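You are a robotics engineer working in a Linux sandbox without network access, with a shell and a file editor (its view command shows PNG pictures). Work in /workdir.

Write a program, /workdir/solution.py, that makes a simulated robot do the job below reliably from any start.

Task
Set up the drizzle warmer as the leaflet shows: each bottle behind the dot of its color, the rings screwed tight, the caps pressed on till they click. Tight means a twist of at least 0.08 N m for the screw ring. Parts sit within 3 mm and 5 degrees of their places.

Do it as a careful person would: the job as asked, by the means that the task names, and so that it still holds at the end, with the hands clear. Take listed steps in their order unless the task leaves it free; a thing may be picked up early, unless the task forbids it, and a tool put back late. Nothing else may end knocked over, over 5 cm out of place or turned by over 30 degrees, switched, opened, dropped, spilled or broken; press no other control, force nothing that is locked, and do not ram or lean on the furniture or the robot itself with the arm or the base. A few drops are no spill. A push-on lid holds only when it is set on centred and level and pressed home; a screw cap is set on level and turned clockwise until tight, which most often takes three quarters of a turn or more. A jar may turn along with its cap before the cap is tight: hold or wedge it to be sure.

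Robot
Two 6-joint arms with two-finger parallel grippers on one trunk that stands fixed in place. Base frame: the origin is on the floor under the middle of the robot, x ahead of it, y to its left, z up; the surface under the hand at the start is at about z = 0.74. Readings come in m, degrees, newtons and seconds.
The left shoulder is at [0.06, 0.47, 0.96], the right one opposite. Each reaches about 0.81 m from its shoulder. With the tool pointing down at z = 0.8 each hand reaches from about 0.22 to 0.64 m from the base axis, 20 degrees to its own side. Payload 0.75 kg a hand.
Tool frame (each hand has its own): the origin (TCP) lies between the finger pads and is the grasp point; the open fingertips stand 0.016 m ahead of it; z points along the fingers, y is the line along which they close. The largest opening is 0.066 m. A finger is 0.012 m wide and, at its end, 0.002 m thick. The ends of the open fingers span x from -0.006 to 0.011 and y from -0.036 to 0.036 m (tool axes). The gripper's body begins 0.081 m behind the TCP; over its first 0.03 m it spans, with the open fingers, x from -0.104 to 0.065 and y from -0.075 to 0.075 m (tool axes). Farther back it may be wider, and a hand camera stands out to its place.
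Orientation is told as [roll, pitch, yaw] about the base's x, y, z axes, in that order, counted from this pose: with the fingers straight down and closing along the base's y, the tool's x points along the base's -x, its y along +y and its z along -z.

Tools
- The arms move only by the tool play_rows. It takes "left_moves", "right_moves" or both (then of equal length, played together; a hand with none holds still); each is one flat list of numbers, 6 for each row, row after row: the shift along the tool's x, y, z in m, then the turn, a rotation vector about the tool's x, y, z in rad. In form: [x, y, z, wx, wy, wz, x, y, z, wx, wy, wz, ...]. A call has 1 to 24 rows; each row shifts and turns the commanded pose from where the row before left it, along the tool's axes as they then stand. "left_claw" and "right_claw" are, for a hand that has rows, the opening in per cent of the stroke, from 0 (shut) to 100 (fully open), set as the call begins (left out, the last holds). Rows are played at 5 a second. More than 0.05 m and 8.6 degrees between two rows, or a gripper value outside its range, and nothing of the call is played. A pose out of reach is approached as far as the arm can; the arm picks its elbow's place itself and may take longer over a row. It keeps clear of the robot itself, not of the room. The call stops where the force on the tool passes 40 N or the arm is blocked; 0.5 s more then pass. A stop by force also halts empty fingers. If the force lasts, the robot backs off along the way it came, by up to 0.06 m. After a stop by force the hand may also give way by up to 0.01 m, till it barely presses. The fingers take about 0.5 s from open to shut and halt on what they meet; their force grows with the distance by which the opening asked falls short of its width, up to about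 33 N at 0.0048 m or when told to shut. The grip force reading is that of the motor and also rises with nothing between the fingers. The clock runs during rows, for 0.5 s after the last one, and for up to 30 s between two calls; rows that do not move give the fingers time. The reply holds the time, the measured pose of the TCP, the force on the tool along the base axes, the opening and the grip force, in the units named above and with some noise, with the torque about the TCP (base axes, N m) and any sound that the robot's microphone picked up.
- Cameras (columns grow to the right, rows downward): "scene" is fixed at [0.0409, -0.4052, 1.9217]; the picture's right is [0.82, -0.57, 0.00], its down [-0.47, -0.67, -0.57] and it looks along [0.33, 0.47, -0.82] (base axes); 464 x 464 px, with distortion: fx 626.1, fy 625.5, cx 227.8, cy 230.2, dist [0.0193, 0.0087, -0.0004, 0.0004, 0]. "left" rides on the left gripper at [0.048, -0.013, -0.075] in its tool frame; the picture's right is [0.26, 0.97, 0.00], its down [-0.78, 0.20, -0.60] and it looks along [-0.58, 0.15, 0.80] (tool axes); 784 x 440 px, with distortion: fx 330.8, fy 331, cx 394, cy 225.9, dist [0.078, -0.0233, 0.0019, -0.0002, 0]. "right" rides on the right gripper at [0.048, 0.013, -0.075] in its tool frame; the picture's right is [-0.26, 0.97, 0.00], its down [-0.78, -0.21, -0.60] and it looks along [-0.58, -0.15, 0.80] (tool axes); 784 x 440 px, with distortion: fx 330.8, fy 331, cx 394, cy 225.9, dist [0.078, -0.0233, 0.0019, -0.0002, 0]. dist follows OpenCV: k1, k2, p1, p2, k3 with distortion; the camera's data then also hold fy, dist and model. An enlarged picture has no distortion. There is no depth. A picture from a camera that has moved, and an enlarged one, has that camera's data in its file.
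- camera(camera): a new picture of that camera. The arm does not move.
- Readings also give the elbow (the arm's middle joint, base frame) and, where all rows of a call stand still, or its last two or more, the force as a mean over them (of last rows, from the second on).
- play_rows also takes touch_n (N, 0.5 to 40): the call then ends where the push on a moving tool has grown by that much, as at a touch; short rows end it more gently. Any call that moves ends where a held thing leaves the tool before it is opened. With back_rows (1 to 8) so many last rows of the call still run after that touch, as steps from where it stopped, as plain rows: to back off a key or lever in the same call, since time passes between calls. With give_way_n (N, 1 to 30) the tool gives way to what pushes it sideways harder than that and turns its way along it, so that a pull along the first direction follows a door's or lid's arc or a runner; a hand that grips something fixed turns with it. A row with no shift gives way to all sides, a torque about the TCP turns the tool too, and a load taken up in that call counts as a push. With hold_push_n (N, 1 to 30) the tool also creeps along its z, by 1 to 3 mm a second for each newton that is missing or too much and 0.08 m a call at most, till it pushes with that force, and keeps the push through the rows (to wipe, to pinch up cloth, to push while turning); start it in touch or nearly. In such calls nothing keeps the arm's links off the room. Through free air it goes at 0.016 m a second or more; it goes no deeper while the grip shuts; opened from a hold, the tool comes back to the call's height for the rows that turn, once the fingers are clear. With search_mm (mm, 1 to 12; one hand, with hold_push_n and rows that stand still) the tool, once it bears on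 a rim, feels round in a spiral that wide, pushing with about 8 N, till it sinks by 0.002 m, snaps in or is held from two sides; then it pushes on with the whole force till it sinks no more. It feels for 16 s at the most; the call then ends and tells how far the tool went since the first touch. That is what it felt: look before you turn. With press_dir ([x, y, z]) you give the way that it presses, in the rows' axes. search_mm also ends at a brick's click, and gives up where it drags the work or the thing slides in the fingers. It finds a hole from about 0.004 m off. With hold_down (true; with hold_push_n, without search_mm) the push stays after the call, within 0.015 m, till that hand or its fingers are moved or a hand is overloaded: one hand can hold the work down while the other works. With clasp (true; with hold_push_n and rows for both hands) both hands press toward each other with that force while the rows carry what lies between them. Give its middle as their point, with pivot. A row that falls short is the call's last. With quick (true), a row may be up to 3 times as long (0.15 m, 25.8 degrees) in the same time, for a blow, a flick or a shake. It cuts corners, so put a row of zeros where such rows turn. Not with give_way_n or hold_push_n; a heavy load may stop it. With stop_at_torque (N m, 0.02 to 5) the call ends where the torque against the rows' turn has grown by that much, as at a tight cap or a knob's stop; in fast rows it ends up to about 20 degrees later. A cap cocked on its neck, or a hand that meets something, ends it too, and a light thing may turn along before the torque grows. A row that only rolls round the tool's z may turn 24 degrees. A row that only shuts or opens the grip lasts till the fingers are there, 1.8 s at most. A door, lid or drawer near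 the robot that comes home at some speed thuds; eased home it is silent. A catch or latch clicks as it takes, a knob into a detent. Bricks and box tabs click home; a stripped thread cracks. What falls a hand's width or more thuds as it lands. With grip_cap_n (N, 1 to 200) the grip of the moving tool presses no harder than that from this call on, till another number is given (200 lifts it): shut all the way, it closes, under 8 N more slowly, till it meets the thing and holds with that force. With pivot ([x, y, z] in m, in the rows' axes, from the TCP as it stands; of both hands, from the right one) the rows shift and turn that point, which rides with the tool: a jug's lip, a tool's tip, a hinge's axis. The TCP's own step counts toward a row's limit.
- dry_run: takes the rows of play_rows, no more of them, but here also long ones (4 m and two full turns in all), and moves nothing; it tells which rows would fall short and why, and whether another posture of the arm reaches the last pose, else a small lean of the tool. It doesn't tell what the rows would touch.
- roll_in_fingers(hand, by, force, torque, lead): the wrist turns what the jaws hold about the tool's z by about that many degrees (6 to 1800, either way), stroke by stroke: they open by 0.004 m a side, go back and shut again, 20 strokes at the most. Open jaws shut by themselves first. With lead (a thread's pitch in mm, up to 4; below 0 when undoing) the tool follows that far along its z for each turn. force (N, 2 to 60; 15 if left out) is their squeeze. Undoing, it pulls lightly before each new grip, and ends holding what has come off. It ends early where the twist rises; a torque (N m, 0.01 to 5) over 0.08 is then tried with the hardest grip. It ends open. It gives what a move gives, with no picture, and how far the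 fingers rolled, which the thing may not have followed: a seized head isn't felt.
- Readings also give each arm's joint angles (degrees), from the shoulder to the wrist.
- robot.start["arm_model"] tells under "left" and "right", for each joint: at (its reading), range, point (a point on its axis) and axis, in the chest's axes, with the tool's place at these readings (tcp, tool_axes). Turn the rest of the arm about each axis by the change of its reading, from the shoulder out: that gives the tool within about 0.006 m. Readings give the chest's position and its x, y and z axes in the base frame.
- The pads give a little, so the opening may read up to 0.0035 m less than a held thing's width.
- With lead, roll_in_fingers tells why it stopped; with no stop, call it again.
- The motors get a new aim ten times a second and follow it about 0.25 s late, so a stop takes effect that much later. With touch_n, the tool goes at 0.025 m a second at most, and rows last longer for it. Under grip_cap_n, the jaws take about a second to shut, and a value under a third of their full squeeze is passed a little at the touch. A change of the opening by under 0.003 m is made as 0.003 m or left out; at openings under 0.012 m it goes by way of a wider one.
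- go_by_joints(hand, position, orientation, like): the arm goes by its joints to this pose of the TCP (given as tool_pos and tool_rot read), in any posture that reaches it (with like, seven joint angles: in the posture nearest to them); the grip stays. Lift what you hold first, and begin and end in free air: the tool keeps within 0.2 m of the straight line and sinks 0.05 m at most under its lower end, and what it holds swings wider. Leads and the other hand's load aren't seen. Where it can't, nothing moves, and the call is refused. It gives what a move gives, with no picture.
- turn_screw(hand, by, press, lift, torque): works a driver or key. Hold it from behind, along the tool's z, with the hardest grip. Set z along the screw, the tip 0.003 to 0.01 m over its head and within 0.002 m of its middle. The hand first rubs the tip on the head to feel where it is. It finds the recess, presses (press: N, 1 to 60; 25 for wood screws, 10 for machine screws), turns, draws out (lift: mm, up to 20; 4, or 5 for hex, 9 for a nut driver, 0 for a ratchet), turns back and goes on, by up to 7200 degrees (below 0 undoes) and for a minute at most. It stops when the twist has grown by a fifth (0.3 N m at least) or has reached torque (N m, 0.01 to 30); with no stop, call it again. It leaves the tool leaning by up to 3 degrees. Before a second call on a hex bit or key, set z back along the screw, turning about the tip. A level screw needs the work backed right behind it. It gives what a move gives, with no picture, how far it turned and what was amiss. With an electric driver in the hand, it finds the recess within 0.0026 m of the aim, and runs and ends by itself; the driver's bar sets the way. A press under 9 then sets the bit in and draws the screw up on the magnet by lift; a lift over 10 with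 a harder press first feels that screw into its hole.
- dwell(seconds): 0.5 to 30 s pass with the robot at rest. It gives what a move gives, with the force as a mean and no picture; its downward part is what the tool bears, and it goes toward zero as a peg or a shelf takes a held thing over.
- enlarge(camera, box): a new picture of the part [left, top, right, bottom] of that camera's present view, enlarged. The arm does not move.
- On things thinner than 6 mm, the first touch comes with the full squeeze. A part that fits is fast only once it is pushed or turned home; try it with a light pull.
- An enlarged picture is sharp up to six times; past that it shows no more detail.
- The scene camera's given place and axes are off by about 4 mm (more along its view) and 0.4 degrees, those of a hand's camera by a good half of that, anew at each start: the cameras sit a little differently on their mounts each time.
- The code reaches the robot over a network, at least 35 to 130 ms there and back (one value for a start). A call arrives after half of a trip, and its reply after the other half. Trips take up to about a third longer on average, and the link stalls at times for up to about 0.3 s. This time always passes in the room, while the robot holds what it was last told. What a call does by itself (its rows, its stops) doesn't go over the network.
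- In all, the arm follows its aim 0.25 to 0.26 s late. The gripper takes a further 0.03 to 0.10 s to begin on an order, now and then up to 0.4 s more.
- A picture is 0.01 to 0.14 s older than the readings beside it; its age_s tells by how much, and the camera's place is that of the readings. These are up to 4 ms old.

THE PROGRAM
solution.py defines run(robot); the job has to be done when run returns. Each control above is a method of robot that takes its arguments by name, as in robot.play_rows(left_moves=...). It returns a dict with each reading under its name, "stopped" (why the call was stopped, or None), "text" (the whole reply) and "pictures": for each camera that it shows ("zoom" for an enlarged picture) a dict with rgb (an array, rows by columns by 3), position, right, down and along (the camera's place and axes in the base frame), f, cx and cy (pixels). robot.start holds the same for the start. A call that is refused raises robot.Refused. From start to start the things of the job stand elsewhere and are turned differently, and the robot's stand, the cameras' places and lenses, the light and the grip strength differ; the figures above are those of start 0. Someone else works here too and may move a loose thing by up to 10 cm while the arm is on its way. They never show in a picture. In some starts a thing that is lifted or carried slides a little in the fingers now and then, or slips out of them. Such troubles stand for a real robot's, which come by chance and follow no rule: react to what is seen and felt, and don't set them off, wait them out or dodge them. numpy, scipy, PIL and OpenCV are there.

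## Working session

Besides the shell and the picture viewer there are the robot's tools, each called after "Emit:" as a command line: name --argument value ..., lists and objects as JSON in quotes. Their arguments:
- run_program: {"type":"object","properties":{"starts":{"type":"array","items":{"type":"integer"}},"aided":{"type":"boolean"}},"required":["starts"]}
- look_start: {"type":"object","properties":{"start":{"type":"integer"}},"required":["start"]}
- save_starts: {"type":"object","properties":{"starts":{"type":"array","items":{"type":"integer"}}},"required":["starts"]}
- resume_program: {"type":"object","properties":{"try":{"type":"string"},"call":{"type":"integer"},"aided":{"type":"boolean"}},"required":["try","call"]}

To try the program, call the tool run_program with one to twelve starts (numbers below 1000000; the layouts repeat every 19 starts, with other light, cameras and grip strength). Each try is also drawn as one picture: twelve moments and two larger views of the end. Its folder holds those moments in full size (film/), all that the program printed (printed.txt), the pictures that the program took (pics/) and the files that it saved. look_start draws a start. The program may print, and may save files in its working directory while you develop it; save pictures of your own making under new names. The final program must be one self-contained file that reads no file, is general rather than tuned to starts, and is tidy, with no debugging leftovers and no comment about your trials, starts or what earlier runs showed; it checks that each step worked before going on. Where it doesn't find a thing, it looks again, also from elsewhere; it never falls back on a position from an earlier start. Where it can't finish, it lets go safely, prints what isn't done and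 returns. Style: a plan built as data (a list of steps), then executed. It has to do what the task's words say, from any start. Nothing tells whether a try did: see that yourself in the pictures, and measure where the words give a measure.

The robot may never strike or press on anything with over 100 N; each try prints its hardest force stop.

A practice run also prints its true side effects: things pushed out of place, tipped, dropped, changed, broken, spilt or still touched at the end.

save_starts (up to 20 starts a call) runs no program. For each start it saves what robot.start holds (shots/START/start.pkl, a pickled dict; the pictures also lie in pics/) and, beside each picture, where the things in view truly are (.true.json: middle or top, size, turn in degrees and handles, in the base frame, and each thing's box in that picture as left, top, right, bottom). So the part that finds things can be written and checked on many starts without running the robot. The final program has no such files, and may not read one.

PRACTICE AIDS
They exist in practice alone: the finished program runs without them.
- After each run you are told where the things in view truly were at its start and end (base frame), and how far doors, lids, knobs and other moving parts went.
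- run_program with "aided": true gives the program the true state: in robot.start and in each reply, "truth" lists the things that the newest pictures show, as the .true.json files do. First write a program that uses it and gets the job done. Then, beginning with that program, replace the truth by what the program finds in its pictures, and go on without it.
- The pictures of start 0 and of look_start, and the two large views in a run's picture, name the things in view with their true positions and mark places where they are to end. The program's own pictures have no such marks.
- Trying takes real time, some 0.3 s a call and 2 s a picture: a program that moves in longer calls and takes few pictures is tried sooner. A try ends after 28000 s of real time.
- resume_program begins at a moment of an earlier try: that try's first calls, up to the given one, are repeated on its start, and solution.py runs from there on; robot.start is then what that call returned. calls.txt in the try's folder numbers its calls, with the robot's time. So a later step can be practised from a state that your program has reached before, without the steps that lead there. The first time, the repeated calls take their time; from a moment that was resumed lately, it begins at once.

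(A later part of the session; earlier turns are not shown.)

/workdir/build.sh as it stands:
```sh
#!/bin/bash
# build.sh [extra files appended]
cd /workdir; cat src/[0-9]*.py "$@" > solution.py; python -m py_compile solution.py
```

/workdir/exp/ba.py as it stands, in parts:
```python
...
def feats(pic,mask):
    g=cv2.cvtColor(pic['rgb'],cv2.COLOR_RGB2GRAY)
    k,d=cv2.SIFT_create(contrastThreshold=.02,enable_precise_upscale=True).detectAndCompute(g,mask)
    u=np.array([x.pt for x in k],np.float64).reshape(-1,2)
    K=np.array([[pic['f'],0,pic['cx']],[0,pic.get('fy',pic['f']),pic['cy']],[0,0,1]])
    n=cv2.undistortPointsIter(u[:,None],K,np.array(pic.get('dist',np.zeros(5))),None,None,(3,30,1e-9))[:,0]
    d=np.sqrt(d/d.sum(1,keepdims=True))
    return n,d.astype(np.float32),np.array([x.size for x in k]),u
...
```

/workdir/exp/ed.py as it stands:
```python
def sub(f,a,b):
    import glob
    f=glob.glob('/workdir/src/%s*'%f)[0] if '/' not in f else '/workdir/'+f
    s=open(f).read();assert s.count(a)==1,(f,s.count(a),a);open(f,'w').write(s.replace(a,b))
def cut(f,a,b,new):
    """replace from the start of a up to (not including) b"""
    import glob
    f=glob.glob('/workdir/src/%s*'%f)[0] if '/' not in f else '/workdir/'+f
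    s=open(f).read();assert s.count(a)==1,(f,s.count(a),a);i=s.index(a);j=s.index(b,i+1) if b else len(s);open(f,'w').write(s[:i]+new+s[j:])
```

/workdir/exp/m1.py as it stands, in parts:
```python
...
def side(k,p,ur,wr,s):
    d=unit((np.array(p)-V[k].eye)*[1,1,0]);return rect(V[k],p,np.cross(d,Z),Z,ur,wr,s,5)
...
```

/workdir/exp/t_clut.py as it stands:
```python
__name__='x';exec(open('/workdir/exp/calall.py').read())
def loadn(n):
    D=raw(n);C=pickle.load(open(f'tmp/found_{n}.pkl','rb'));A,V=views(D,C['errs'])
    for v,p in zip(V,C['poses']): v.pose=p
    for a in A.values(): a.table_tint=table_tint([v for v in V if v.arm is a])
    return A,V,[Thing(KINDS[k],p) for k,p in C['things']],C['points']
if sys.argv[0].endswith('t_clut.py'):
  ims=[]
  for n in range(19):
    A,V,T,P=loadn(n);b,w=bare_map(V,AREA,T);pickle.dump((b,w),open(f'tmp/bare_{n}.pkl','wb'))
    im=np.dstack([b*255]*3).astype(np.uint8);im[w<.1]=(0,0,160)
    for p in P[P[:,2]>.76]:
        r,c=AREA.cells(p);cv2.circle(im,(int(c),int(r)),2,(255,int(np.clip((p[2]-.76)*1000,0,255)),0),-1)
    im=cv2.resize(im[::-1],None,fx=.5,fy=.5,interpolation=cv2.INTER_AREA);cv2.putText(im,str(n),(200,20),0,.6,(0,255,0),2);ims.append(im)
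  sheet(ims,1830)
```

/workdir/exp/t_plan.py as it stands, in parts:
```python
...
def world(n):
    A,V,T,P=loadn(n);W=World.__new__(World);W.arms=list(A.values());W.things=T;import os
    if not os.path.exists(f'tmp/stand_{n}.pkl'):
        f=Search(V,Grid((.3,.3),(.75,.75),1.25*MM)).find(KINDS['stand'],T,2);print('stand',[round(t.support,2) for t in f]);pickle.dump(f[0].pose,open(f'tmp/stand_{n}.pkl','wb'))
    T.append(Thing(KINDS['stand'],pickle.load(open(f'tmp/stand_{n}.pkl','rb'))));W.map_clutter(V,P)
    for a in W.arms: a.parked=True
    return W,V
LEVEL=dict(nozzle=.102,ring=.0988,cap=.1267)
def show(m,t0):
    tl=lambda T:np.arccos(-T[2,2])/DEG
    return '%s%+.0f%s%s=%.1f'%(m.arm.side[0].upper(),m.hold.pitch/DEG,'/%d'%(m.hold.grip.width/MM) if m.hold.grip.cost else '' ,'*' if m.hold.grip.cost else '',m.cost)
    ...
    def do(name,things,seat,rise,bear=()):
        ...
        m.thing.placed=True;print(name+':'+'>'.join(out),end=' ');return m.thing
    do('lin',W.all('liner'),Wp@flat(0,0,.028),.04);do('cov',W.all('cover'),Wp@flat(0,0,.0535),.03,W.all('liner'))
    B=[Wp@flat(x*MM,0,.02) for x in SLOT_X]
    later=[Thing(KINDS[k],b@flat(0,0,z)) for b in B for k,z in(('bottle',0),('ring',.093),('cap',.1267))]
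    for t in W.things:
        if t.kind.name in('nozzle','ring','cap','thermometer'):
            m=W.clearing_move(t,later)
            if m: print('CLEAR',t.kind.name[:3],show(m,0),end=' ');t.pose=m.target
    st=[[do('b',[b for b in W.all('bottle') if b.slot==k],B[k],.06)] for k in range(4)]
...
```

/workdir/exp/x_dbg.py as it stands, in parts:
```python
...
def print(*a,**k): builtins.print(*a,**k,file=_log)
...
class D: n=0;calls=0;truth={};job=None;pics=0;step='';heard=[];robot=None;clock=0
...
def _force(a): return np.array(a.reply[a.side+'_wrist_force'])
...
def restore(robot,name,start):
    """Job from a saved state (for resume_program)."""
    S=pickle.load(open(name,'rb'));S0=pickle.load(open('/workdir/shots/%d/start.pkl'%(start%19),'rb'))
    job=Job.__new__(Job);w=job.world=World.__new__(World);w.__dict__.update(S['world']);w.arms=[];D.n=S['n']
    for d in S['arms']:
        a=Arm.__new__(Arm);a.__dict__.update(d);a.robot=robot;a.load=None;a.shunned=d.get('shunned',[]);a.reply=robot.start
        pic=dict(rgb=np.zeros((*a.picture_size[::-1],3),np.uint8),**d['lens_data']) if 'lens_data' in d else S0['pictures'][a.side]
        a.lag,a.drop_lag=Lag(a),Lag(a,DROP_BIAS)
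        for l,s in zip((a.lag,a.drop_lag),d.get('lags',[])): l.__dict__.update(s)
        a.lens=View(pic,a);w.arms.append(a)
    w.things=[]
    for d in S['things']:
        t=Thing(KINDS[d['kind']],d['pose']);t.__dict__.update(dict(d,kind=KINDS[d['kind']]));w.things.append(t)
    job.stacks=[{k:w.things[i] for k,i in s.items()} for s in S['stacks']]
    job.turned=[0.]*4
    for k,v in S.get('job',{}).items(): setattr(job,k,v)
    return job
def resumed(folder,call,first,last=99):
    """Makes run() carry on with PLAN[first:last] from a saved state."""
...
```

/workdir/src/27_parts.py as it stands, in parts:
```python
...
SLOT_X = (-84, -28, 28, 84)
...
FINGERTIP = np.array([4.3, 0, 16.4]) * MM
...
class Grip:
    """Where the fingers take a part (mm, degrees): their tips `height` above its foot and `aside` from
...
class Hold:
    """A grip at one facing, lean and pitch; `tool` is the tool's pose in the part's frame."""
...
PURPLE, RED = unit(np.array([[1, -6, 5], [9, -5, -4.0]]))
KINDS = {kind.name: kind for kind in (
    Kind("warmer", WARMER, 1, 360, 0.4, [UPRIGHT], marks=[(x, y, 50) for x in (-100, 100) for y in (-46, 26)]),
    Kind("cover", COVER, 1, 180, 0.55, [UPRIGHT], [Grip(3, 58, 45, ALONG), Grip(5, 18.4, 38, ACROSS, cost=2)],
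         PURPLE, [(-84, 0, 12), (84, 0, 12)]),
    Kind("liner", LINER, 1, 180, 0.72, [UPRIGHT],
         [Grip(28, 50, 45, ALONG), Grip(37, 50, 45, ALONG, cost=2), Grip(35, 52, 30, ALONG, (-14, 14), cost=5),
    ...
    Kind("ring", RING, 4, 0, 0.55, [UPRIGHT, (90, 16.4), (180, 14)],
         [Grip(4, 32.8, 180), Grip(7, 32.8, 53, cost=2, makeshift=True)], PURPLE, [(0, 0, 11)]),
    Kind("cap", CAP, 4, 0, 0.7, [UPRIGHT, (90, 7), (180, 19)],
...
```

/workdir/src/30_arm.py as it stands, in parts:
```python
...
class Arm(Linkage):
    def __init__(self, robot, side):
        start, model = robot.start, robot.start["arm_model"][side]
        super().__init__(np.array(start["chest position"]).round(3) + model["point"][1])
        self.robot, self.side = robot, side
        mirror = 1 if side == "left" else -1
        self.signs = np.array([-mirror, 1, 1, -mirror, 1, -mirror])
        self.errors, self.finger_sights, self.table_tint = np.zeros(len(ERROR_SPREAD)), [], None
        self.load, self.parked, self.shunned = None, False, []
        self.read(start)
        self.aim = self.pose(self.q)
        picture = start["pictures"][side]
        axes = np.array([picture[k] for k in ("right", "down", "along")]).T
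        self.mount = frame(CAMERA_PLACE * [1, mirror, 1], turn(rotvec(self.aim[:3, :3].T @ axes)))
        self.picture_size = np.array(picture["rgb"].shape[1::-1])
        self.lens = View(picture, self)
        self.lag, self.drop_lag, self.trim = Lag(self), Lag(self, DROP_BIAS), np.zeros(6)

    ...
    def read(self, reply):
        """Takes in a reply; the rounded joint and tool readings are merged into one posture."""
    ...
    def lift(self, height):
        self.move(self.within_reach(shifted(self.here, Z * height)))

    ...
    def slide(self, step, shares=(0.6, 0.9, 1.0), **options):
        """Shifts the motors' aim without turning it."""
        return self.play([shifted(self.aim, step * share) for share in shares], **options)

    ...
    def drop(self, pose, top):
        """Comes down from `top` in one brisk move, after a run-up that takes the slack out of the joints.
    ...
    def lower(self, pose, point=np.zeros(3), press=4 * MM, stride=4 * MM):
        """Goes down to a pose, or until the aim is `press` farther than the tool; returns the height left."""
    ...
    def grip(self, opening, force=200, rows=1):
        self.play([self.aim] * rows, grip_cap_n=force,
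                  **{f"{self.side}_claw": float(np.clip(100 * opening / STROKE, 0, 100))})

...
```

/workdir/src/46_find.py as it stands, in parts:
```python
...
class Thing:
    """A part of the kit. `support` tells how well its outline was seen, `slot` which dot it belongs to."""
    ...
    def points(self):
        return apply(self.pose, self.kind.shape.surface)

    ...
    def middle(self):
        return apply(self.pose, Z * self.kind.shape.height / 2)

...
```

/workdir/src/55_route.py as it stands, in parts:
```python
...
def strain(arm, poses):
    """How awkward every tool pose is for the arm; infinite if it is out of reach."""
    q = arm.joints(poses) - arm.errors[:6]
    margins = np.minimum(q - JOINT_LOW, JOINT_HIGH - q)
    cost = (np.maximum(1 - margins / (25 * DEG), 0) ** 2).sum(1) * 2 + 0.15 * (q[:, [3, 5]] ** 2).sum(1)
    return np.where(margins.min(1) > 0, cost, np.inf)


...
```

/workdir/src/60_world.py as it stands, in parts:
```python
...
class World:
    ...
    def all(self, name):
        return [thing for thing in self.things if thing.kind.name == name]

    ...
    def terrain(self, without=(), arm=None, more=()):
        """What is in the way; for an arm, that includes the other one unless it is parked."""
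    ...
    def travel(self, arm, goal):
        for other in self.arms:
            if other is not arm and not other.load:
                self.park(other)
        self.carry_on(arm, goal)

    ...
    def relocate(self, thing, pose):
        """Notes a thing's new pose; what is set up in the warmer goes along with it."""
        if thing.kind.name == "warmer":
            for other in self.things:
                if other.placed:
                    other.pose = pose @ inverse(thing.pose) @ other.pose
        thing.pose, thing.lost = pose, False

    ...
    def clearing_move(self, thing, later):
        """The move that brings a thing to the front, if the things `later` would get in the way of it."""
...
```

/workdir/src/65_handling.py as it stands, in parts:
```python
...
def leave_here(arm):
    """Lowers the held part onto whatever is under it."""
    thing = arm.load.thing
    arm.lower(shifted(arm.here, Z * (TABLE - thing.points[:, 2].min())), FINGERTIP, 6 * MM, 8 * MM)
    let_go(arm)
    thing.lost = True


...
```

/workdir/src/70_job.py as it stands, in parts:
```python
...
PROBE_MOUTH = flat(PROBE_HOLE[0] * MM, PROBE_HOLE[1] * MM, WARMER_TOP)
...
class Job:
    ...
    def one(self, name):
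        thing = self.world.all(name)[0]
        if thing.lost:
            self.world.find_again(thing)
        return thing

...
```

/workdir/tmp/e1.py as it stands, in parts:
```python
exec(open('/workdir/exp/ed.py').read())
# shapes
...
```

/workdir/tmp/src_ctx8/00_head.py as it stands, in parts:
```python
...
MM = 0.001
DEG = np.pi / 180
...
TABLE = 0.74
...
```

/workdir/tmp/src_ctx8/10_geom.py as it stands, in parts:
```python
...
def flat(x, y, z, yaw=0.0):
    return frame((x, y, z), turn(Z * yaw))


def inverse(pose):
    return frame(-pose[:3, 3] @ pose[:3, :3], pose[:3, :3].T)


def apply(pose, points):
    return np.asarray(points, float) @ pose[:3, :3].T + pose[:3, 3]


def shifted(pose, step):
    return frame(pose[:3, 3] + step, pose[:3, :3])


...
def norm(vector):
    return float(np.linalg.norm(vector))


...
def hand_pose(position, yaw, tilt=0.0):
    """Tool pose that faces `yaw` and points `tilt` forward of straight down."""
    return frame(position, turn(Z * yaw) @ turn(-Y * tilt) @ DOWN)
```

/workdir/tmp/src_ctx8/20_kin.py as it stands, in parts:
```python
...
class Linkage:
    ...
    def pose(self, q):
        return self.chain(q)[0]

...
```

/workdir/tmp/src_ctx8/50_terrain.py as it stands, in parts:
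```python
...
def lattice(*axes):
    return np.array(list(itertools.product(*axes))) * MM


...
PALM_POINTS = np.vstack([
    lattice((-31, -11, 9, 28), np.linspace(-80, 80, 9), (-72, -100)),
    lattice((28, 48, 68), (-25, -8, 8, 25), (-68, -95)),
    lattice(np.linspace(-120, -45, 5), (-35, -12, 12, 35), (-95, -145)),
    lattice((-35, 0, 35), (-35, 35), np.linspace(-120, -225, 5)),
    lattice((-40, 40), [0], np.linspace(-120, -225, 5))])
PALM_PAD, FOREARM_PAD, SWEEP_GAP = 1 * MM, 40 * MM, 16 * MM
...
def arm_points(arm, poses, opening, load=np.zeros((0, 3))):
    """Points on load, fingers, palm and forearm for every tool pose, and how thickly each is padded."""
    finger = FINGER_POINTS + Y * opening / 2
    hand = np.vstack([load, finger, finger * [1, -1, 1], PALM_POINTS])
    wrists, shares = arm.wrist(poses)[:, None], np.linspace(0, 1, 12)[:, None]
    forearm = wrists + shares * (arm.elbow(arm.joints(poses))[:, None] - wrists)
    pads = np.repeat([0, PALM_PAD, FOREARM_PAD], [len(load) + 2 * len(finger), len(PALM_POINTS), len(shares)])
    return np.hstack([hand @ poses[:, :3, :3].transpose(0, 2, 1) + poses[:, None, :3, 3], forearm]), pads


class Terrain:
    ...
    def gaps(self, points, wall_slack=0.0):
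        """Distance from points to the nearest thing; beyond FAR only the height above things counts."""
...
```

View /workdir/tmp/m1.png

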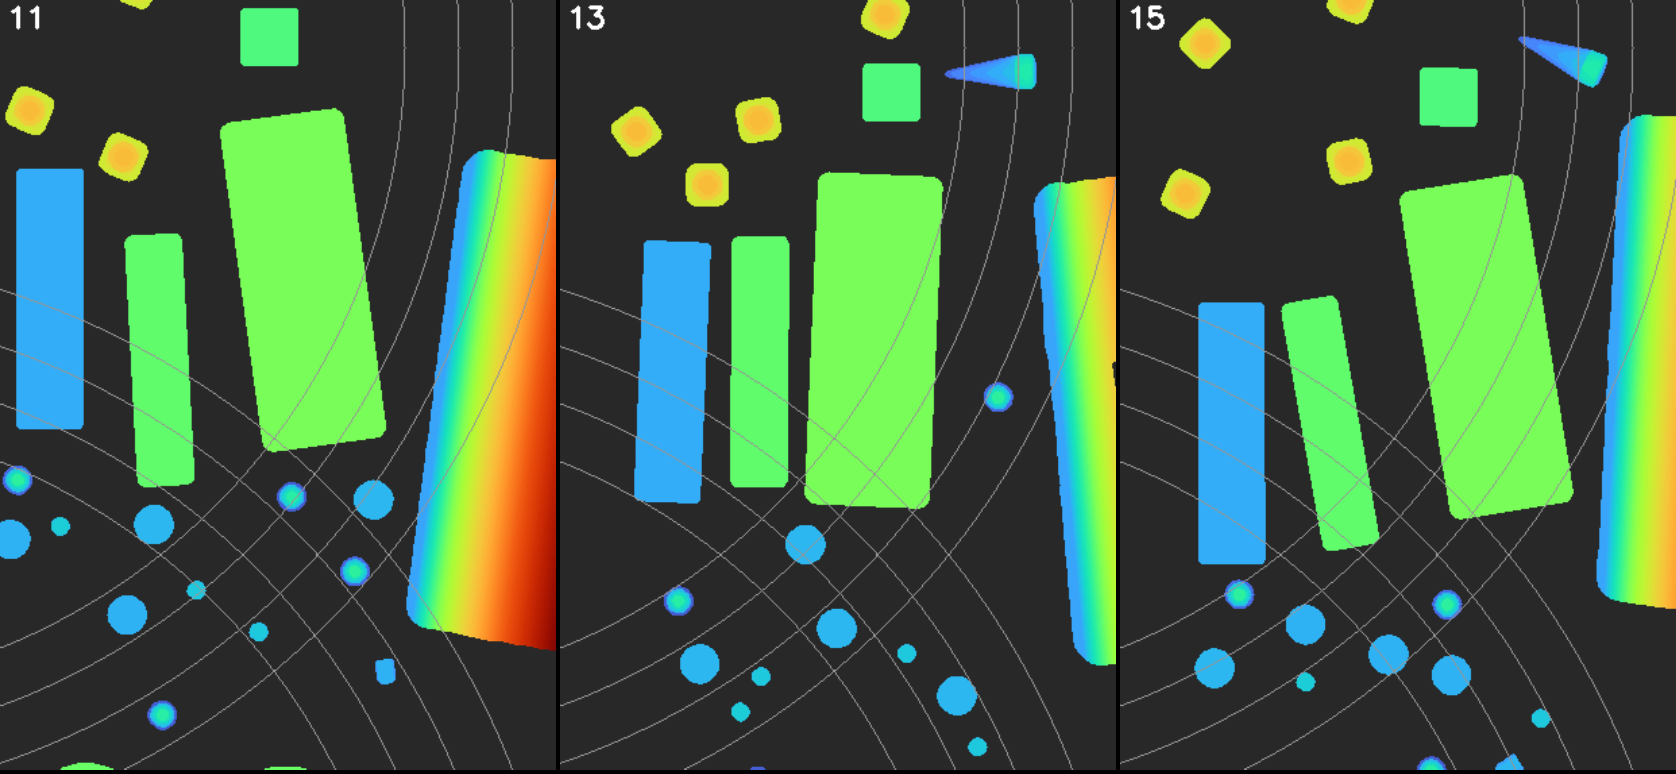

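```bash
cd /workdir && ls runs/045_start4/state_* | head -30 | tr '\n' ' '; grep -n "^== 20" runs/045_start{1,3,4,6,9,16}/printed.txt | awk -F: '!s[$1]++' | cut -c1-90; cat > exp/x_r.py <<'EOF'
def test(job):
    w=job.world;a=w.arms[0];W=job.one('warmer').pose
    a.grip(.03)
    for t in w.things: print(t.kind.name,apply(inverse(W),t.middle)/MM,end=';')
    print()
    for tilt in(30,37.5,45,52.5,60):
        P=W@hand_pose(np.array([-.120,.080,.095]),90*DEG,tilt*DEG)
        w.travel(a,P)
        low=shifted(P,-Z*(.095-.021))
        a.lower(low,press=7*MM,stride=3*MM)
        H=inverse(W)@a.here;pts=apply(H,PALM_POINTS)
        print('tilt',tilt,'true %.1f'%(np.arccos(-H[2,2])/DEG),'tcp',H[:3,3]/MM,'model low %.1f'%(pts[:,2].min()/MM-50),'F',_force(a),'over %.1f'%((a.here-a.aim)[2,3]/MM))
        if tilt==45: cv2.imwrite('zoom.png',a.robot.enlarge(camera='scene',box=[130,130,290,290])['pictures']['zoom']['rgb'][...,::-1])
        a.lift(.06)
D.more=400
resumed('045_start4',CALL,test)
EOF
c=$(grep "^== 1 " runs/045_start4/printed.txt | head -1 | sed 's/.*call \([0-9]*\) .*/\1/'); echo call $c; sed -i "s/CALL/$c/" exp/x_r.py; ./build.sh exp/x_dbg.py exp/x_r.py; tail -5 runs/045_start4/calls.txt | cut -c1-100
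```

```text
runs/045_start4/state_0.pkl runs/045_start4/state_1005.pkl runs/045_start4/state_1060.pkl runs/045_start4/state_109.pkl runs/045_start4/state_1132.pkl runs/045_start4/state_1214.pkl runs/045_start4/state_1276.pkl runs/045_start4/state_1309.pkl runs/045_start4/state_1342.pkl runs/045_start4/state_1375.pkl runs/045_start4/state_138.pkl runs/045_start4/state_1408.pkl runs/045_start4/state_176.pkl runs/045_start4/state_230.pkl runs/045_start4/state_271.pkl runs/045_start4/state_309.pkl runs/045_start4/state_347.pkl runs/045_start4/state_394.pkl runs/045_start4/state_432.pkl runs/045_start4/state_505.pkl runs/045_start4/state_622.pkl runs/045_start4/state_729.pkl runs/045_start4/state_73.pkl runs/045_start4/state_839.pkl runs/045_start4/state_957.pkl runs/045_start1/printed.txt:353:== 20 thermometer into its hole call 1499 t 1834 cpu 111 m
runs/045_start3/printed.txt:327:== 20 thermometer into its hole call 1392 t 1796 cpu 95 me
runs/045_start4/printed.txt:302:== 20 thermometer into its hole call 1214 t 1498 cpu 96 me
runs/045_start6/printed.txt:322:== 20 thermometer into its hole call 1304 t 1541 cpu 91 me
runs/045_start9/printed.txt:315:== 20 thermometer into its hole call 1300 t 1598 cpu 92 me
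runs/045_start16/printed.txt:334:== 20 thermometer into its hole call 1338 t 1588 cpu 100 
call 73
1439 1743.5 s go_by_joints
1440 1744.7 s play_rows
1441 1746.1 s play_rows
1442 1748.9 s play_rows
1443 1750.8 s go_by_joints
```

Emit:
resume_program --try "045_start4" --call 73 --aided true

```text
start 4: the program ran to its end; ended at 205 s after 94 calls; force stops 0; side effects: none; picture: runs/046_start4/film.png
truly, at the start (base frame, m): drizzle warmer middle [0.513, 0.25, 0.765], turned -78.0 degrees; warmer liner middle [0.362, 0.186, 0.763], turned 96.0 degrees; warmer cover middle [0.279, 0.254, 0.746], turned -89.0 degrees; pink candy bottle middle [0.384, 0.441, 0.795], turned -68.0 degrees; piping nozzle middle [0.494, 0.019, 0.756], turned 176.0 degrees; white candy bottle middle [0.32, 0.439, 0.795], turned -69.0 degrees; piping nozzle middle [0.588, -0.019, 0.756], turned 173.0 degrees; chocolate bottle middle [0.46, 0.575, 0.795], turned -88.0 degrees; piping nozzle middle [0.316, 0.037, 0.756], turned -47.0 degrees; blue candy bottle middle [0.407, 0.516, 0.795], turned -87.0 degrees; piping nozzle middle [0.238, 0.038, 0.756], turned 89.0 degrees; candy thermometer middle [0.53, 0.552, 0.749], turned 168.0 degrees; screw ring middle [0.258, -0.054, 0.747], turned -83.0 degrees; tip cap middle [0.297, -0.115, 0.749], turned -54.0 degrees; screw ring middle [0.338, -0.047, 0.747], turned 27.0 degrees; tip cap middle [0.366, 0.038, 0.747], turned 119.0 degrees
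truly, at the end (base frame, m): drizzle warmer middle [0.513, 0.25, 0.765], turned -78.0 degrees; warmer liner middle [0.362, 0.186, 0.763], turned 96.0 degrees; warmer cover middle [0.279, 0.254, 0.746], turned -89.0 degrees; pink candy bottle middle [0.384, 0.441, 0.795], turned -68.0 degrees; piping nozzle middle [0.494, 0.019, 0.756], turned 176.0 degrees; white candy bottle middle [0.32, 0.439, 0.795], turned -69.0 degrees; piping nozzle middle [0.588, -0.019, 0.756], turned 173.0 degrees; chocolate bottle middle [0.46, 0.575, 0.795], turned -88.0 degrees; piping nozzle middle [0.316, 0.037, 0.756], turned -47.0 degrees; blue candy bottle middle [0.407, 0.516, 0.795], turned -87.0 degrees; piping nozzle middle [0.238, 0.038, 0.756], turned 89.0 degrees; screw ring middle [0.258, -0.054, 0.747], turned -83.0 degrees; tip cap middle [0.297, -0.115, 0.749], turned -54.0 degrees; screw ring middle [0.338, -0.047, 0.747], turned 27.0 degrees; tip cap middle [0.366, 0.038, 0.747], turned 119.0 degrees; screw ring middle [0.432, -0.003, 0.747], turned -86.0 degrees
```

```bash
cd /workdir && tail -n +2 runs/046_start4/log.txt | cut -c1-200
```

```text
    lower miss [-2.9  2.2 -6.3] F [-8.2  1.1 10.3]
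tilt 30 true 29.9 tcp [-117.2   82.4   27.3] model low 2.4 F [-8.2  1.1 10.3] over -0.1
    lower miss [ -2.0  -0.0 -76.0] F [ 2.2  0.8  2.0]
tilt 37.5 true 38.3 tcp [-119.6   81.9   97.0] model low 58.0 F [ 2.2  0.8  2.0] over -4.5
    lower miss [ -1.3  -1.6 -17.8] F [-4.0  1.0 11.1]
tilt 45 true 44.8 tcp [-121.3   81.6   38.8] model low -10.9 F [-4.0  1.0 11.1] over 0.9
    lower miss [ -2.7  -0.8 -22.9] F [-9.0  3.0 13.3]
tilt 52.5 true 52.2 tcp [-120.3   82.8   43.9] model low -18.3 F [-9.0  3.0 13.3] over -1.7
    lower miss [ -2.2   1.3 -28.8] F [-12.7   2.3  15.4]
tilt 60 true 59.7 tcp [-118.3   81.9   49.8] model low -24.7 F [-12.7   2.3  15.4] over -2.5
calls 167 clock 205.1 real 63
```

View /workdir/runs/046_start4/zoom.png

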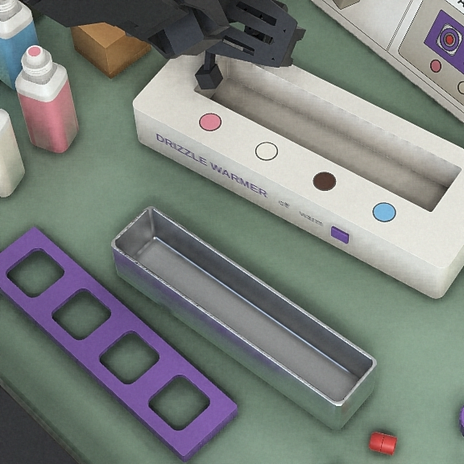

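```bash
cd /workdir && python - <<'EOF'
exec(open('/workdir/exp/ed.py').read())
sub('exp/x_r.py','(30,37.5,45,52.5,60)','(37.5,45,52.5,60,68)')
sub('exp/x_r.py','[-.120,.080,.095]','[-.146,.102,.095]')
sub('exp/x_r.py','        w.travel(a,P)\n','        w.travel(a,shifted(P,Z*.02));a.drop(P,shifted(P,Z*.015))\n')
sub('exp/x_r.py','press=7*MM','press=9*MM')
sub('exp/x_r.py',"if tilt==45: cv2.imwrite('zoom.png',a.robot.enlarge(camera='scene',box=[130,130,290,290])","cv2.imwrite('zoom%d.png'%tilt,a.robot.enlarge(camera='scene',box=[155,95,245,185])")
sub('65','''    arm.lower(shifted(arm.here, Z * (TABLE - thing.points[:, 2].min())), FINGERTIP, 6 * MM, 8 * MM)
''','''    arm.slide(Z * (TABLE - thing.points[:, 2].min()), touch_n=15)
''')
EOF
./build.sh exp/x_dbg.py exp/x_r.py
```

```text
(no output)
```

Emit:
resume_program --try "045_start4" --call 73 --aided true

```text
start 4: the program ran to its end; ended at 218 s after 113 calls; force stops 0; side effects: none; picture: runs/047_start4/film.png
truly, at the start (base frame, m): drizzle warmer middle [0.513, 0.25, 0.765], turned -78.0 degrees; warmer liner middle [0.362, 0.186, 0.763], turned 96.0 degrees; warmer cover middle [0.279, 0.254, 0.746], turned -89.0 degrees; pink candy bottle middle [0.384, 0.441, 0.795], turned -68.0 degrees; piping nozzle middle [0.494, 0.019, 0.756], turned 176.0 degrees; white candy bottle middle [0.32, 0.439, 0.795], turned -69.0 degrees; piping nozzle middle [0.588, -0.019, 0.756], turned 173.0 degrees; chocolate bottle middle [0.46, 0.575, 0.795], turned -88.0 degrees; piping nozzle middle [0.316, 0.037, 0.756], turned -47.0 degrees; blue candy bottle middle [0.407, 0.516, 0.795], turned -87.0 degrees; piping nozzle middle [0.238, 0.038, 0.756], turned 89.0 degrees; candy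 thermometer middle [0.53, 0.552, 0.749], turned 168.0 degrees; screw ring middle [0.258, -0.054, 0.747], turned -83.0 degrees; tip cap middle [0.297, -0.115, 0.749], turned -54.0 degrees; screw ring middle [0.338, -0.047, 0.747], turned 27.0 degrees; tip cap middle [0.366, 0.038, 0.747], turned 119.0 degrees
truly, at the end (base frame, m): drizzle warmer middle [0.513, 0.25, 0.765], turned -78.0 degrees; warmer liner middle [0.362, 0.186, 0.763], turned 96.0 degrees; warmer cover middle [0.279, 0.254, 0.746], turned -89.0 degrees; pink candy bottle middle [0.384, 0.441, 0.795], turned -68.0 degrees; piping nozzle middle [0.494, 0.019, 0.756], turned 176.0 degrees; white candy bottle middle [0.32, 0.439, 0.795], turned -69.0 degrees; piping nozzle middle [0.588, -0.019, 0.756], turned 173.0 degrees; chocolate bottle middle [0.46, 0.575, 0.795], turned -88.0 degrees; piping nozzle middle [0.316, 0.037, 0.756], turned -47.0 degrees; blue candy bottle middle [0.407, 0.516, 0.795], turned -87.0 degrees; piping nozzle middle [0.238, 0.038, 0.756], turned 89.0 degrees; candy thermometer middle [0.53, 0.552, 0.749], turned 168.0 degrees; screw ring middle [0.258, -0.054, 0.747], turned -83.0 degrees; tip cap middle [0.297, -0.115, 0.749], turned -54.0 degrees; screw ring middle [0.338, -0.047, 0.747], turned 27.0 degrees; tip cap middle [0.366, 0.038, 0.747], turned 119.0 degrees
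```

```bash
cd /workdir && grep tilt runs/047_start4/log.txt | cut -c1-200; python - <<'EOF'
import cv2,glob,numpy as np
cv2.imwrite('/workdir/tmp/m1.png',np.hstack([cv2.imread(f) for f in sorted(glob.glob('/workdir/runs/047_start4/zoom*.png'))[1:]]))
EOF
```

```text
tilt 37.5 true 37.4 tcp [-144.7  104.4   28.0] model low -9.5 F [-15.5   2.4  20.7] over 2.8
tilt 45 true 45.0 tcp [-145.1  102.9   39.8] model low -10.2 F [-12.9   2.2  21.7] over 4.1
tilt 52.5 true 52.2 tcp [-143.2  104.5   50.9] model low -11.2 F [-14.2   2.5  18.0] over -2.0
tilt 60 true 60.9 tcp [-144.9  104.2   66.1] model low -10.2 F [-17.8   2.6  21.1] over -0.9
tilt 68 true 68.8 tcp [-144.5  103.5   80.2] model low -8.6 F [-17.4   3.4  20.7] over -1.8
```

View /workdir/tmp/m1.png

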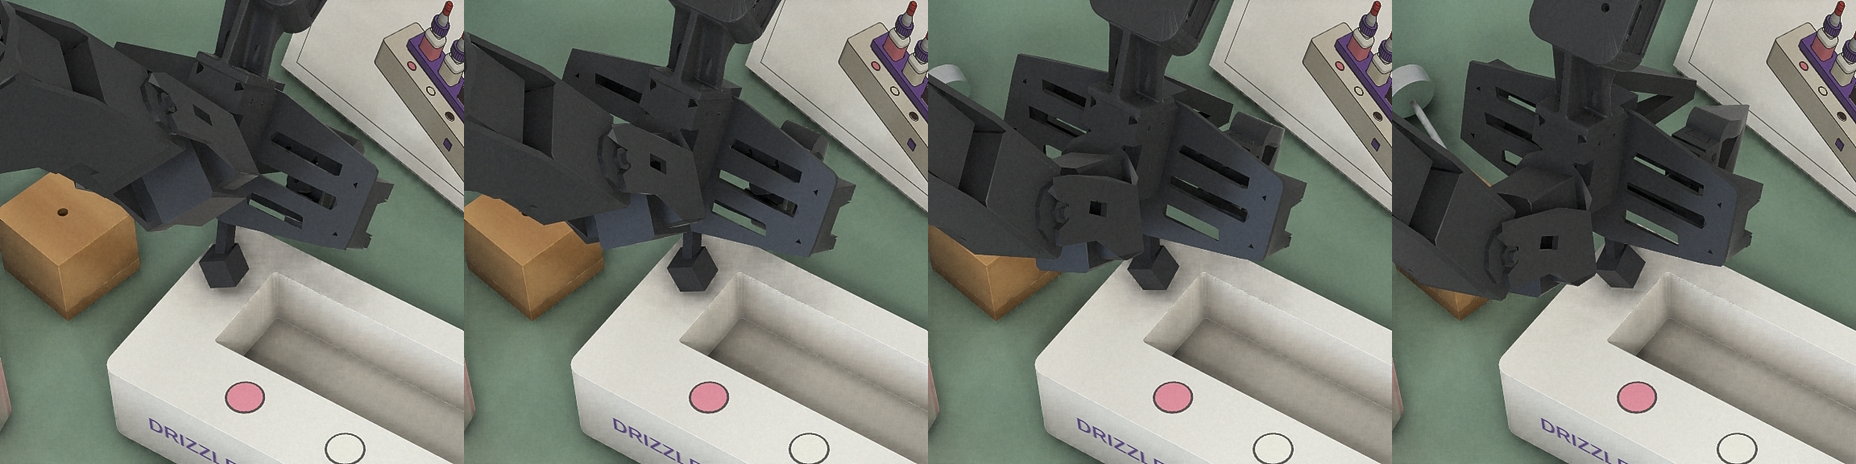

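```bash
cd /workdir && python - <<'EOF'
exec(open('/workdir/exp/ed.py').read())
sub('50','''    lattice((28, 48, 68), (-25, -8, 8, 25), (-68, -95)),
''','''    *[lattice([x], (-24, -14, -4), [z]) for x, z in ((40, -80), (56, -70), (65, -83), (53, -93))],
''')
sub('50','''    hand = np.vstack([load, finger, finger * [1, -1, 1], PALM_POINTS])''','''    hand = np.vstack([load, finger, finger * [1, -1, 1], PALM_POINTS * [1, arm.mirror, 1]])''')
sub('30','''        mirror = 1 if side == "left" else -1
''','''        self.mirror = mirror = 1 if side == "left" else -1
''')
sub('exp/x_dbg.py',"a.robot=robot;a.load=None;","a.robot=robot;a.load=None;a.mirror=1 if a.side=='left' else -1;")
EOF
cat > exp/pl.sh <<'EOF'
export OMP_NUM_THREADS=1 OPENBLAS_NUM_THREADS=1; python exp/t_plan.py $@ | sed -E 's/ [bnrc]:L\+[0-9]+=[0-3]\.[0-9]//g; s/ [nrc]:R\+[0-9]+=[4-8]\.[0-9]>L\+[0-9]+=[0-3]\.[0-9]//g; s/ wall.*lin:/ lin:/'
EOF
(bash exp/pl.sh 11 13 0 > tmp/c0.txt & bash exp/pl.sh 15 2 4 > tmp/c1.txt; wait); cat tmp/c0.txt tmp/c1.txt; cat src/20_kin.py
```

```text
11 lin:L+0=1.7 cov:L+0=1.4 b:L-15=2.2 n:L+22=5.4 n:R+45=11.2>L+15=1.0 r:L-180=inf c:R-0/19*=19.2>L-38=9.0 th:L-75=10.5>L+45=5.9 t10
13 lin:L+15/50*=4.5 cov:L-7=2.9 n:L-158=inf r:L-30=6.6 r:R+30=9.5>L+22=2.2 c:R+30=9.2>L+22=2.3 th:L+105=12.5>L+45=6.0 t11
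0 lin:L+0=1.2 cov:L+0=0.9 CLEAR noz L-7=6.4 r:L+22=5.6 c:R+52=10.2>L+7=0.2 th:L+52=6.5 t8
15 lin:L+30=7.2 cov:L+22/18*=5.2 b:L+38=7.6 n:R+30=13.8>L+38=6.9 r:L+22=4.0 r:R+15=9.0>L+22=4.2 r:R+22=14.2>L+38=8.5 c:R+38=11.9>L+30=3.9 c:R-68=16.4>L-38=9.9 th:L-128=inf t10
2 lin:L+7/52*=8.9 cov:L+15/18*=4.7 b:L+30=4.5 n:R+38=12.7>L+30=4.0 r:R+22=10.1>L+30=4.4 c:R+38=11.7>L+22=2.8 c:R-38=13.1>L+30=4.1 th:L-82=11.0>L+45=6.9 t9
4 lin:L+0=1.5 cov:L+0/18*=2.3 r:R+52=12.9>L+7=0.3 c:L-45=10.8>L+7=0.5 th:L-82=10.8>L+45=6.0 t9
# ---------------------------------------------------------------------------------------------
# Arm kinematics
# ---------------------------------------------------------------------------------------------

UPPER_ARM = np.array([0.05955, 0.0, 0.3])
FOREARM = 0.3
HAND = 0.1997
FULL_SPAN = 0.6
JOINT_LOW = np.array([-170, -95, 28, -165, 8, -170]) * DEG
JOINT_HIGH = np.array([170, 69, 170, 165, 122, 170]) * DEG
LUMPED_MASSES = (1.0, 0.8, 0.9)


class Linkage:
    """Joints: azimuth, shoulder, elbow, forearm roll, wrist pitch, tool spin."""

    def __init__(self, shoulder):
        self.shoulder = np.asarray(shoulder, float)

    def chain(self, q):
        """Tool pose, and the axis and a point of every joint."""
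        base = turn(Z * q[0])
        elbow = self.shoulder + base @ turn(Y * q[1]) @ UPPER_ARM
        forearm = base @ turn(Y * (q[1] + q[2]))
        wrist = elbow + forearm[:, 2] * FOREARM
        rolled = forearm @ turn(Z * q[3])
        tool = rolled @ turn(Y * q[4]) @ turn(Z * q[5])
        axes = np.array([Z, base[:, 1], base[:, 1], forearm[:, 2], rolled[:, 1], tool[:, 2]])
        points = np.array([self.shoulder, self.shoulder, elbow, wrist, wrist, wrist])
        return frame(wrist + tool[:, 2] * HAND, tool), axes, points

    def pose(self, q):
        return self.chain(q)[0]

    def jacobian(self, q):
        tool, axes, points = self.chain(q)
        return np.vstack([np.cross(axes, tool[:3, 3] - points).T, axes.T])

    def gravity(self, q):
        """Rough torque of the arm's own weight on every joint."""
        tool, axes, points = self.chain(q)
        places = (points[2], points[3], points[3] + tool[:3, 2] * HAND / 2)
        torque = np.zeros(6)
        for mass, place, joints in zip(LUMPED_MASSES, places, (2, 3, 6)):
            torque[:joints] -= 9.8 * mass * np.cross(axes, place - points)[:joints, 2]
        return torque

    def wrist(self, pose):
        return pose[..., :3, 3] - HAND * pose[..., :3, 2]

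    def elbow(self, q):
        return self.shoulder + Rotation.from_euler("ZY", q[..., :2]).apply(UPPER_ARM)

    def joints(self, pose):
        """Elbow-up postures for tool poses; the arm is stretched toward one out of reach."""
        x, y, z = (self.wrist(pose) - self.shoulder).T
        upper, bend = norm(UPPER_ARM), np.arctan2(UPPER_ARM[0], UPPER_ARM[2])
        span = np.clip(np.sqrt(x * x + y * y + z * z), 0.02, upper + FOREARM - 1e-6)
        azimuth = np.arctan2(y, x)
        shoulder = (np.arctan2(np.hypot(x, y), z) - bend
                    - np.arccos((upper ** 2 + span ** 2 - FOREARM ** 2) / (2 * upper * span)))
        elbow = np.arccos((span ** 2 - upper ** 2 - FOREARM ** 2) / (2 * upper * FOREARM)) + bend
        forearm = Rotation.from_euler("ZY", np.stack([azimuth, shoulder + elbow], -1))
        wrist = forearm.inv().as_matrix() @ pose[..., :3, :3]
        return np.stack([azimuth, shoulder, elbow, np.arctan2(wrist[..., 1, 2], wrist[..., 0, 2]),
                         np.arccos(np.clip(wrist[..., 2, 2], -1, 1)),
                         np.arctan2(wrist[..., 2, 1], -wrist[..., 2, 0])], -1)

    def within_reach(self, pose):
        """The pose, drawn in toward the shoulder if it is too far out."""
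        reach = self.wrist(pose) - self.shoulder
        excess = norm(reach[:2]) - np.sqrt(max(FULL_SPAN ** 2 - reach[2] ** 2, 0))
        return shifted(pose, -unit(reach * [1, 1, 0]) * max(excess, 0))
```

```bash
cd /workdir && cat > exp/t_hard.py <<'EOF'
exec(open('/workdir/exp/t_plan.py').read().split("if sys.argv[0].endswith('t_plan.py')")[0])
def explore(W,kind,pose,T,grips,label):
    for h,w in grips:
      for leans in((0,),(-10,10),(-20,20),(-30,30)):
        g=Grip(h,w,60);rows=[(f,l,p) for f in range(0,360,5) for l in leans for p in np.arange(-65,66,2.5)]
        tools=pose@np.array([Hold(g,*r).tool for r in rows]);out=[]
        for a in W.arms:
            ok=np.nonzero(np.isfinite(strain(a,tools)))[0]
            if not len(ok): continue
            room=T.room(a,tools[ok],g.opening);k=ok[room.argmax()]
            pts,pads=arm_points(a,tools[k][None],g.opening);pts[...,2]-=np.maximum(pads-PALM_PAD,0);j=T.gaps(pts)[0].argmin()
            out.append('%s room %.1f %s n>2:%d blocker %s'%(a.side[0],room.max()/MM,rows[k],(room>.002).sum(),(apply(inverse(tools[k]),pts[0,j])/MM).round()))
        print(label,h,w,leans[-1],*out)
for n,name,grips in((11,'ring',[(4,32.8),(7,32.8),(9,32.8)]),(13,'nozzle',[(5,19),(24,8),(26,8)])):
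    W,V=world(n);t=max(W.all(name),key=lambda t:t.middle[0])
    gone=[o for o in W.things if o.kind.name in('nozzle','ring','cap','liner','cover')]
    explore(W,t.kind,t.pose,W.terrain(gone),grips,n)
W,V=world(15);Wp=W.all('warmer')[0].pose
later=[Thing(KINDS[k],Wp@flat(x*MM,0,.02+z)) for x in SLOT_X for k,z in(('bottle',0),('ring',.093),('nozzle',.102),('cap',.1267))]
gone=[o for o in W.things if o.kind.name not in('warmer','stand')]
for z in(.016,.03,.04): explore(W,KINDS['thermometer'],Wp@flat(.135,0,z),W.terrain(gone,more=later),[(69,28.8)],(15,z))
EOF
python exp/t_hard.py 2>&1 | sed 's/np.float64//g; s/\.00//g'
```

```text
11 4 32.8 0 l room 0.0 (160, 0, (-37.5)) n>2:0 blocker [-20 -46 -36]
11 4 32.8 10 l room 0.0 (150, -10, (-35.0)) n>2:0 blocker [-20 -46 -36]
11 4 32.8 20 l room 0.0 (330, 20, (42.5)) n>2:0 blocker [ 20  46 -36]
11 4 32.8 30 l room 0.0 (325, 30, (42.5)) n>2:0 blocker [ 65  -4 -83]
11 7 32.8 0 l room 0.0 (150, 0, (-32.5)) n>2:0 blocker [-16 -42 -26]
11 7 32.8 10 l room 0.0 (150, -10, (-35.0)) n>2:0 blocker [-20 -46 -36]
11 7 32.8 20 l room 0.0 (320, 20, (35.0)) n>2:0 blocker [ 65  -4 -83]
11 7 32.8 30 l room 0.0 (325, 30, (42.5)) n>2:0 blocker [ 65  -4 -83]
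11 9 32.8 0 l room 0.0 (150, 0, (-35.0)) n>2:0 blocker [-16 -42 -26]
11 9 32.8 10 l room 0.9 (325, 10, (35.0)) n>2:0 blocker [ 20  46 -36]
11 9 32.8 20 l room 1.9 (340, 20, (50.0)) n>2:0 blocker [ 26  51 -47]
11 9 32.8 30 l room 0.0 (100, -30, (-17.5)) n>2:0 blocker [-120   35  -95]
13 5 19 0 l room -0.6 (0, 0, (45.0)) n>2:0 blocker [ 26  21 -47]
13 5 19 10 l room -0.6 (0, -10, (37.5)) n>2:0 blocker [ 28  21 -58]
13 5 19 20 l room -0.4 (350, -20, (32.5)) n>2:0 blocker [ 56  -4 -70]
13 5 19 30 l room -0.6 (0, -30, (27.5)) n>2:0 blocker [ 28  44 -70]
13 24 8 0 l room 8.7 (320, 0, (35.0)) n>2:37 blocker [ 20 -34 -36]
13 24 8 10 l room 10.8 (340, -10, (32.5)) n>2:64 blocker [ 18 -30 -26]
13 24 8 20 l room 10.1 (340, -20, (32.5)) n>2:46 blocker [ 28  39 -58]
13 24 8 30 l room 6.1 (340, -30, (35.0)) n>2:7 blocker [ 28  39 -70]
13 26 8 0 l room 9.8 (320, 0, (35.0)) n>2:40 blocker [ 20 -34 -36]
13 26 8 10 l room 11.9 (340, -10, (32.5)) n>2:85 blocker [ 18 -30 -26]
13 26 8 20 l room 11.2 (340, -20, (32.5)) n>2:58 blocker [ 28  39 -58]
13 26 8 30 l room 6.7 (340, -30, (35.0)) n>2:19 blocker [ 28  39 -70]
(15, 0.016) 69 28.8 0 l room 0.0 (40, 0, (37.5)) n>2:0 blocker [13 30 -2]
(15, 0.016) 69 28.8 10 l room 0.0 (15, 10, (40.0)) n>2:0 blocker [ 18  24 -26]
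(15, 0.016) 69 28.8 20 l room 1.7 (70, 20, (55.0)) n>2:0 blocker [13 30 -2]
(15, 0.016) 69 28.8 30 l room 3.8 (70, 30, (62.5)) n>2:9 blocker [13 30 -2]
(15, 0.03) 69 28.8 0 l room 2.6 (85, 0, (60.0)) n>2:10 blocker [-10  33  -9]
(15, 0.03) 69 28.8 10 l room 3.8 (80, 10, (60.0)) n>2:26 blocker [ 12  28   4]
(15, 0.03) 69 28.8 20 l room 3.8 (75, 20, (60.0)) n>2:35 blocker [ 12  28   4]
(15, 0.03) 69 28.8 30 l room 3.8 (290, 30, (-45.0)) n>2:69 blocker [ 12 -28   4]
(15, 0.04) 69 28.8 0 l room 3.8 (85, 0, (55.0)) n>2:26 blocker [-1 30 -2]
(15, 0.04) 69 28.8 10 l room 3.8 (75, 10, (55.0)) n>2:36 blocker [ 12  28   4]
(15, 0.04) 69 28.8 20 l room 6.2 (280, 20, (-55.0)) n>2:52 blocker [ 11 -26   9]
(15, 0.04) 69 28.8 30 l room 6.2 (50, 30, (42.5)) n>2:130 blocker [14 33 -9]
```

```bash
cd /workdir && python - <<'EOF'
exec(open('/workdir/exp/ed.py').read())
sub('27','''[Grip(4, 32.8, 180), Grip(7, 32.8, 53, cost=2, makeshift=True)], PURPLE''','''[Grip(4, 32.8, 180), Grip(7, 32.8, 53, cost=2, makeshift=True),
          *[Grip(6, 9, 45, aside=aside, cost=6, makeshift=True) for aside in (-12, 12)]], PURPLE''')
sub('exp/t_plan.py',"""    do('lin',W.all('liner'),Wp@flat(0,0,.028),.04);do(""","""    def clear(later):
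      for t in W.things:
        if t.kind.name in('nozzle','ring','cap','thermometer'):
            m=W.clearing_move(t,later)
            if m: print('CLEAR',t.kind.name[:3],show(m,0),end=' ');t.pose=m.station if np.isfinite(m.cost) else t.pose
    clear([Thing(KINDS['cover'],Wp@flat(0,0,.0535))])
    do('lin',W.all('liner'),Wp@flat(0,0,.028),.04)
    d=norm(((Wp@PROBE_MOUTH)[:3,3]-W.arms[0].shoulder)[:2]);print('d%.3f'%d,end=' ')
    if d>.69: Wp=Wp@flat(0,-.042,0,float(os.environ.get('TW',0))*DEG);W.relocate(W.all('warmer')[0],Wp)
    do(""")
cut('exp/t_plan.py',"""    for t in W.things:
        if t.kind.name in('nozzle','ring','cap','thermometer'):
            m=W.clearing_move(t,later)
            if m: print('CLEAR',t.kind.name[:3],show(m,0),end=' ');t.pose=m.target""","    st=[[","    clear(later)\n")
sub('exp/t_plan.py',"LEVEL=dict","import os\nLEVEL=dict")
EOF
(bash exp/pl.sh 11 13 0 4 > tmp/c0.txt & (bash exp/pl.sh 15 2; TW=-10 bash exp/pl.sh 15 2) > tmp/c1.txt; wait); cat tmp/c0.txt tmp/c1.txt
```

```text
11 lin:L+0=1.7 d0.638 cov:L+0=1.4 b:L-15=2.2 n:L+22=5.4 n:R+45=11.3>L+15=1.0 c:R-0/19*=19.2>L-38=9.0 th:L-75=10.5>L+45=5.9 t13
13 lin:L+15/50*=4.5 d0.661 cov:L-7=2.9 r:L-30=6.6 r:R+30=9.5>L+22=2.2 c:R+30=9.2>L+22=2.3 th:L+105=12.5>L+45=6.0 t14
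0 lin:L+0=1.2 d0.587 cov:L+0=0.9 CLEAR noz L-7=6.4 r:L+22=5.6 c:R+52=10.2>L+7=0.2 th:L+52=6.5 t10
4 lin:L+0=1.5 d0.608 cov:L+0/18*=2.3 r:R+52=12.9>L+7=0.3 c:L-45=10.8>L+7=0.5 th:L-82=10.8>L+45=6.0 t11
15 lin:L+30=7.2 d0.723 cov:L+15=3.0 b:L+30=4.5 n:R+30=10.9>L+30=4.0 r:L+22=4.0 r:R+22=9.8>L+30=4.1 c:R+38=10.0>L+22=2.0 c:R-68=15.7>L-38=9.4 th:L+105=18.7>L+52=11.5 t13
2 lin:L+7/52*=8.9 d0.680 cov:L+15/18*=4.7 b:L+30=4.5 n:R+38=12.7>L+30=4.0 r:R+22=10.1>L+30=4.4 c:R+38=11.7>L+22=2.8 c:R-38=13.1>L+30=4.1 th:L-82=11.0>L+45=6.9 t10
15 lin:L+30=7.2 d0.723 cov:L+15/18*=3.5 n:R+30=9.7>L+22=2.8 r:L+22=4.1 c:R+38=9.9>L+22=2.0 c:R-68=15.5>L-38=9.2 th:L+105=14.4>R+52=7.7 t12
2 lin:L+7/52*=8.9 d0.680 cov:L+15/18*=4.7 b:L+30=4.5 n:R+38=12.7>L+30=4.0 r:R+22=10.1>L+30=4.4 c:R+38=11.7>L+22=2.8 c:R-38=13.1>L+30=4.1 th:L-82=11.0>L+45=6.9 t10
```

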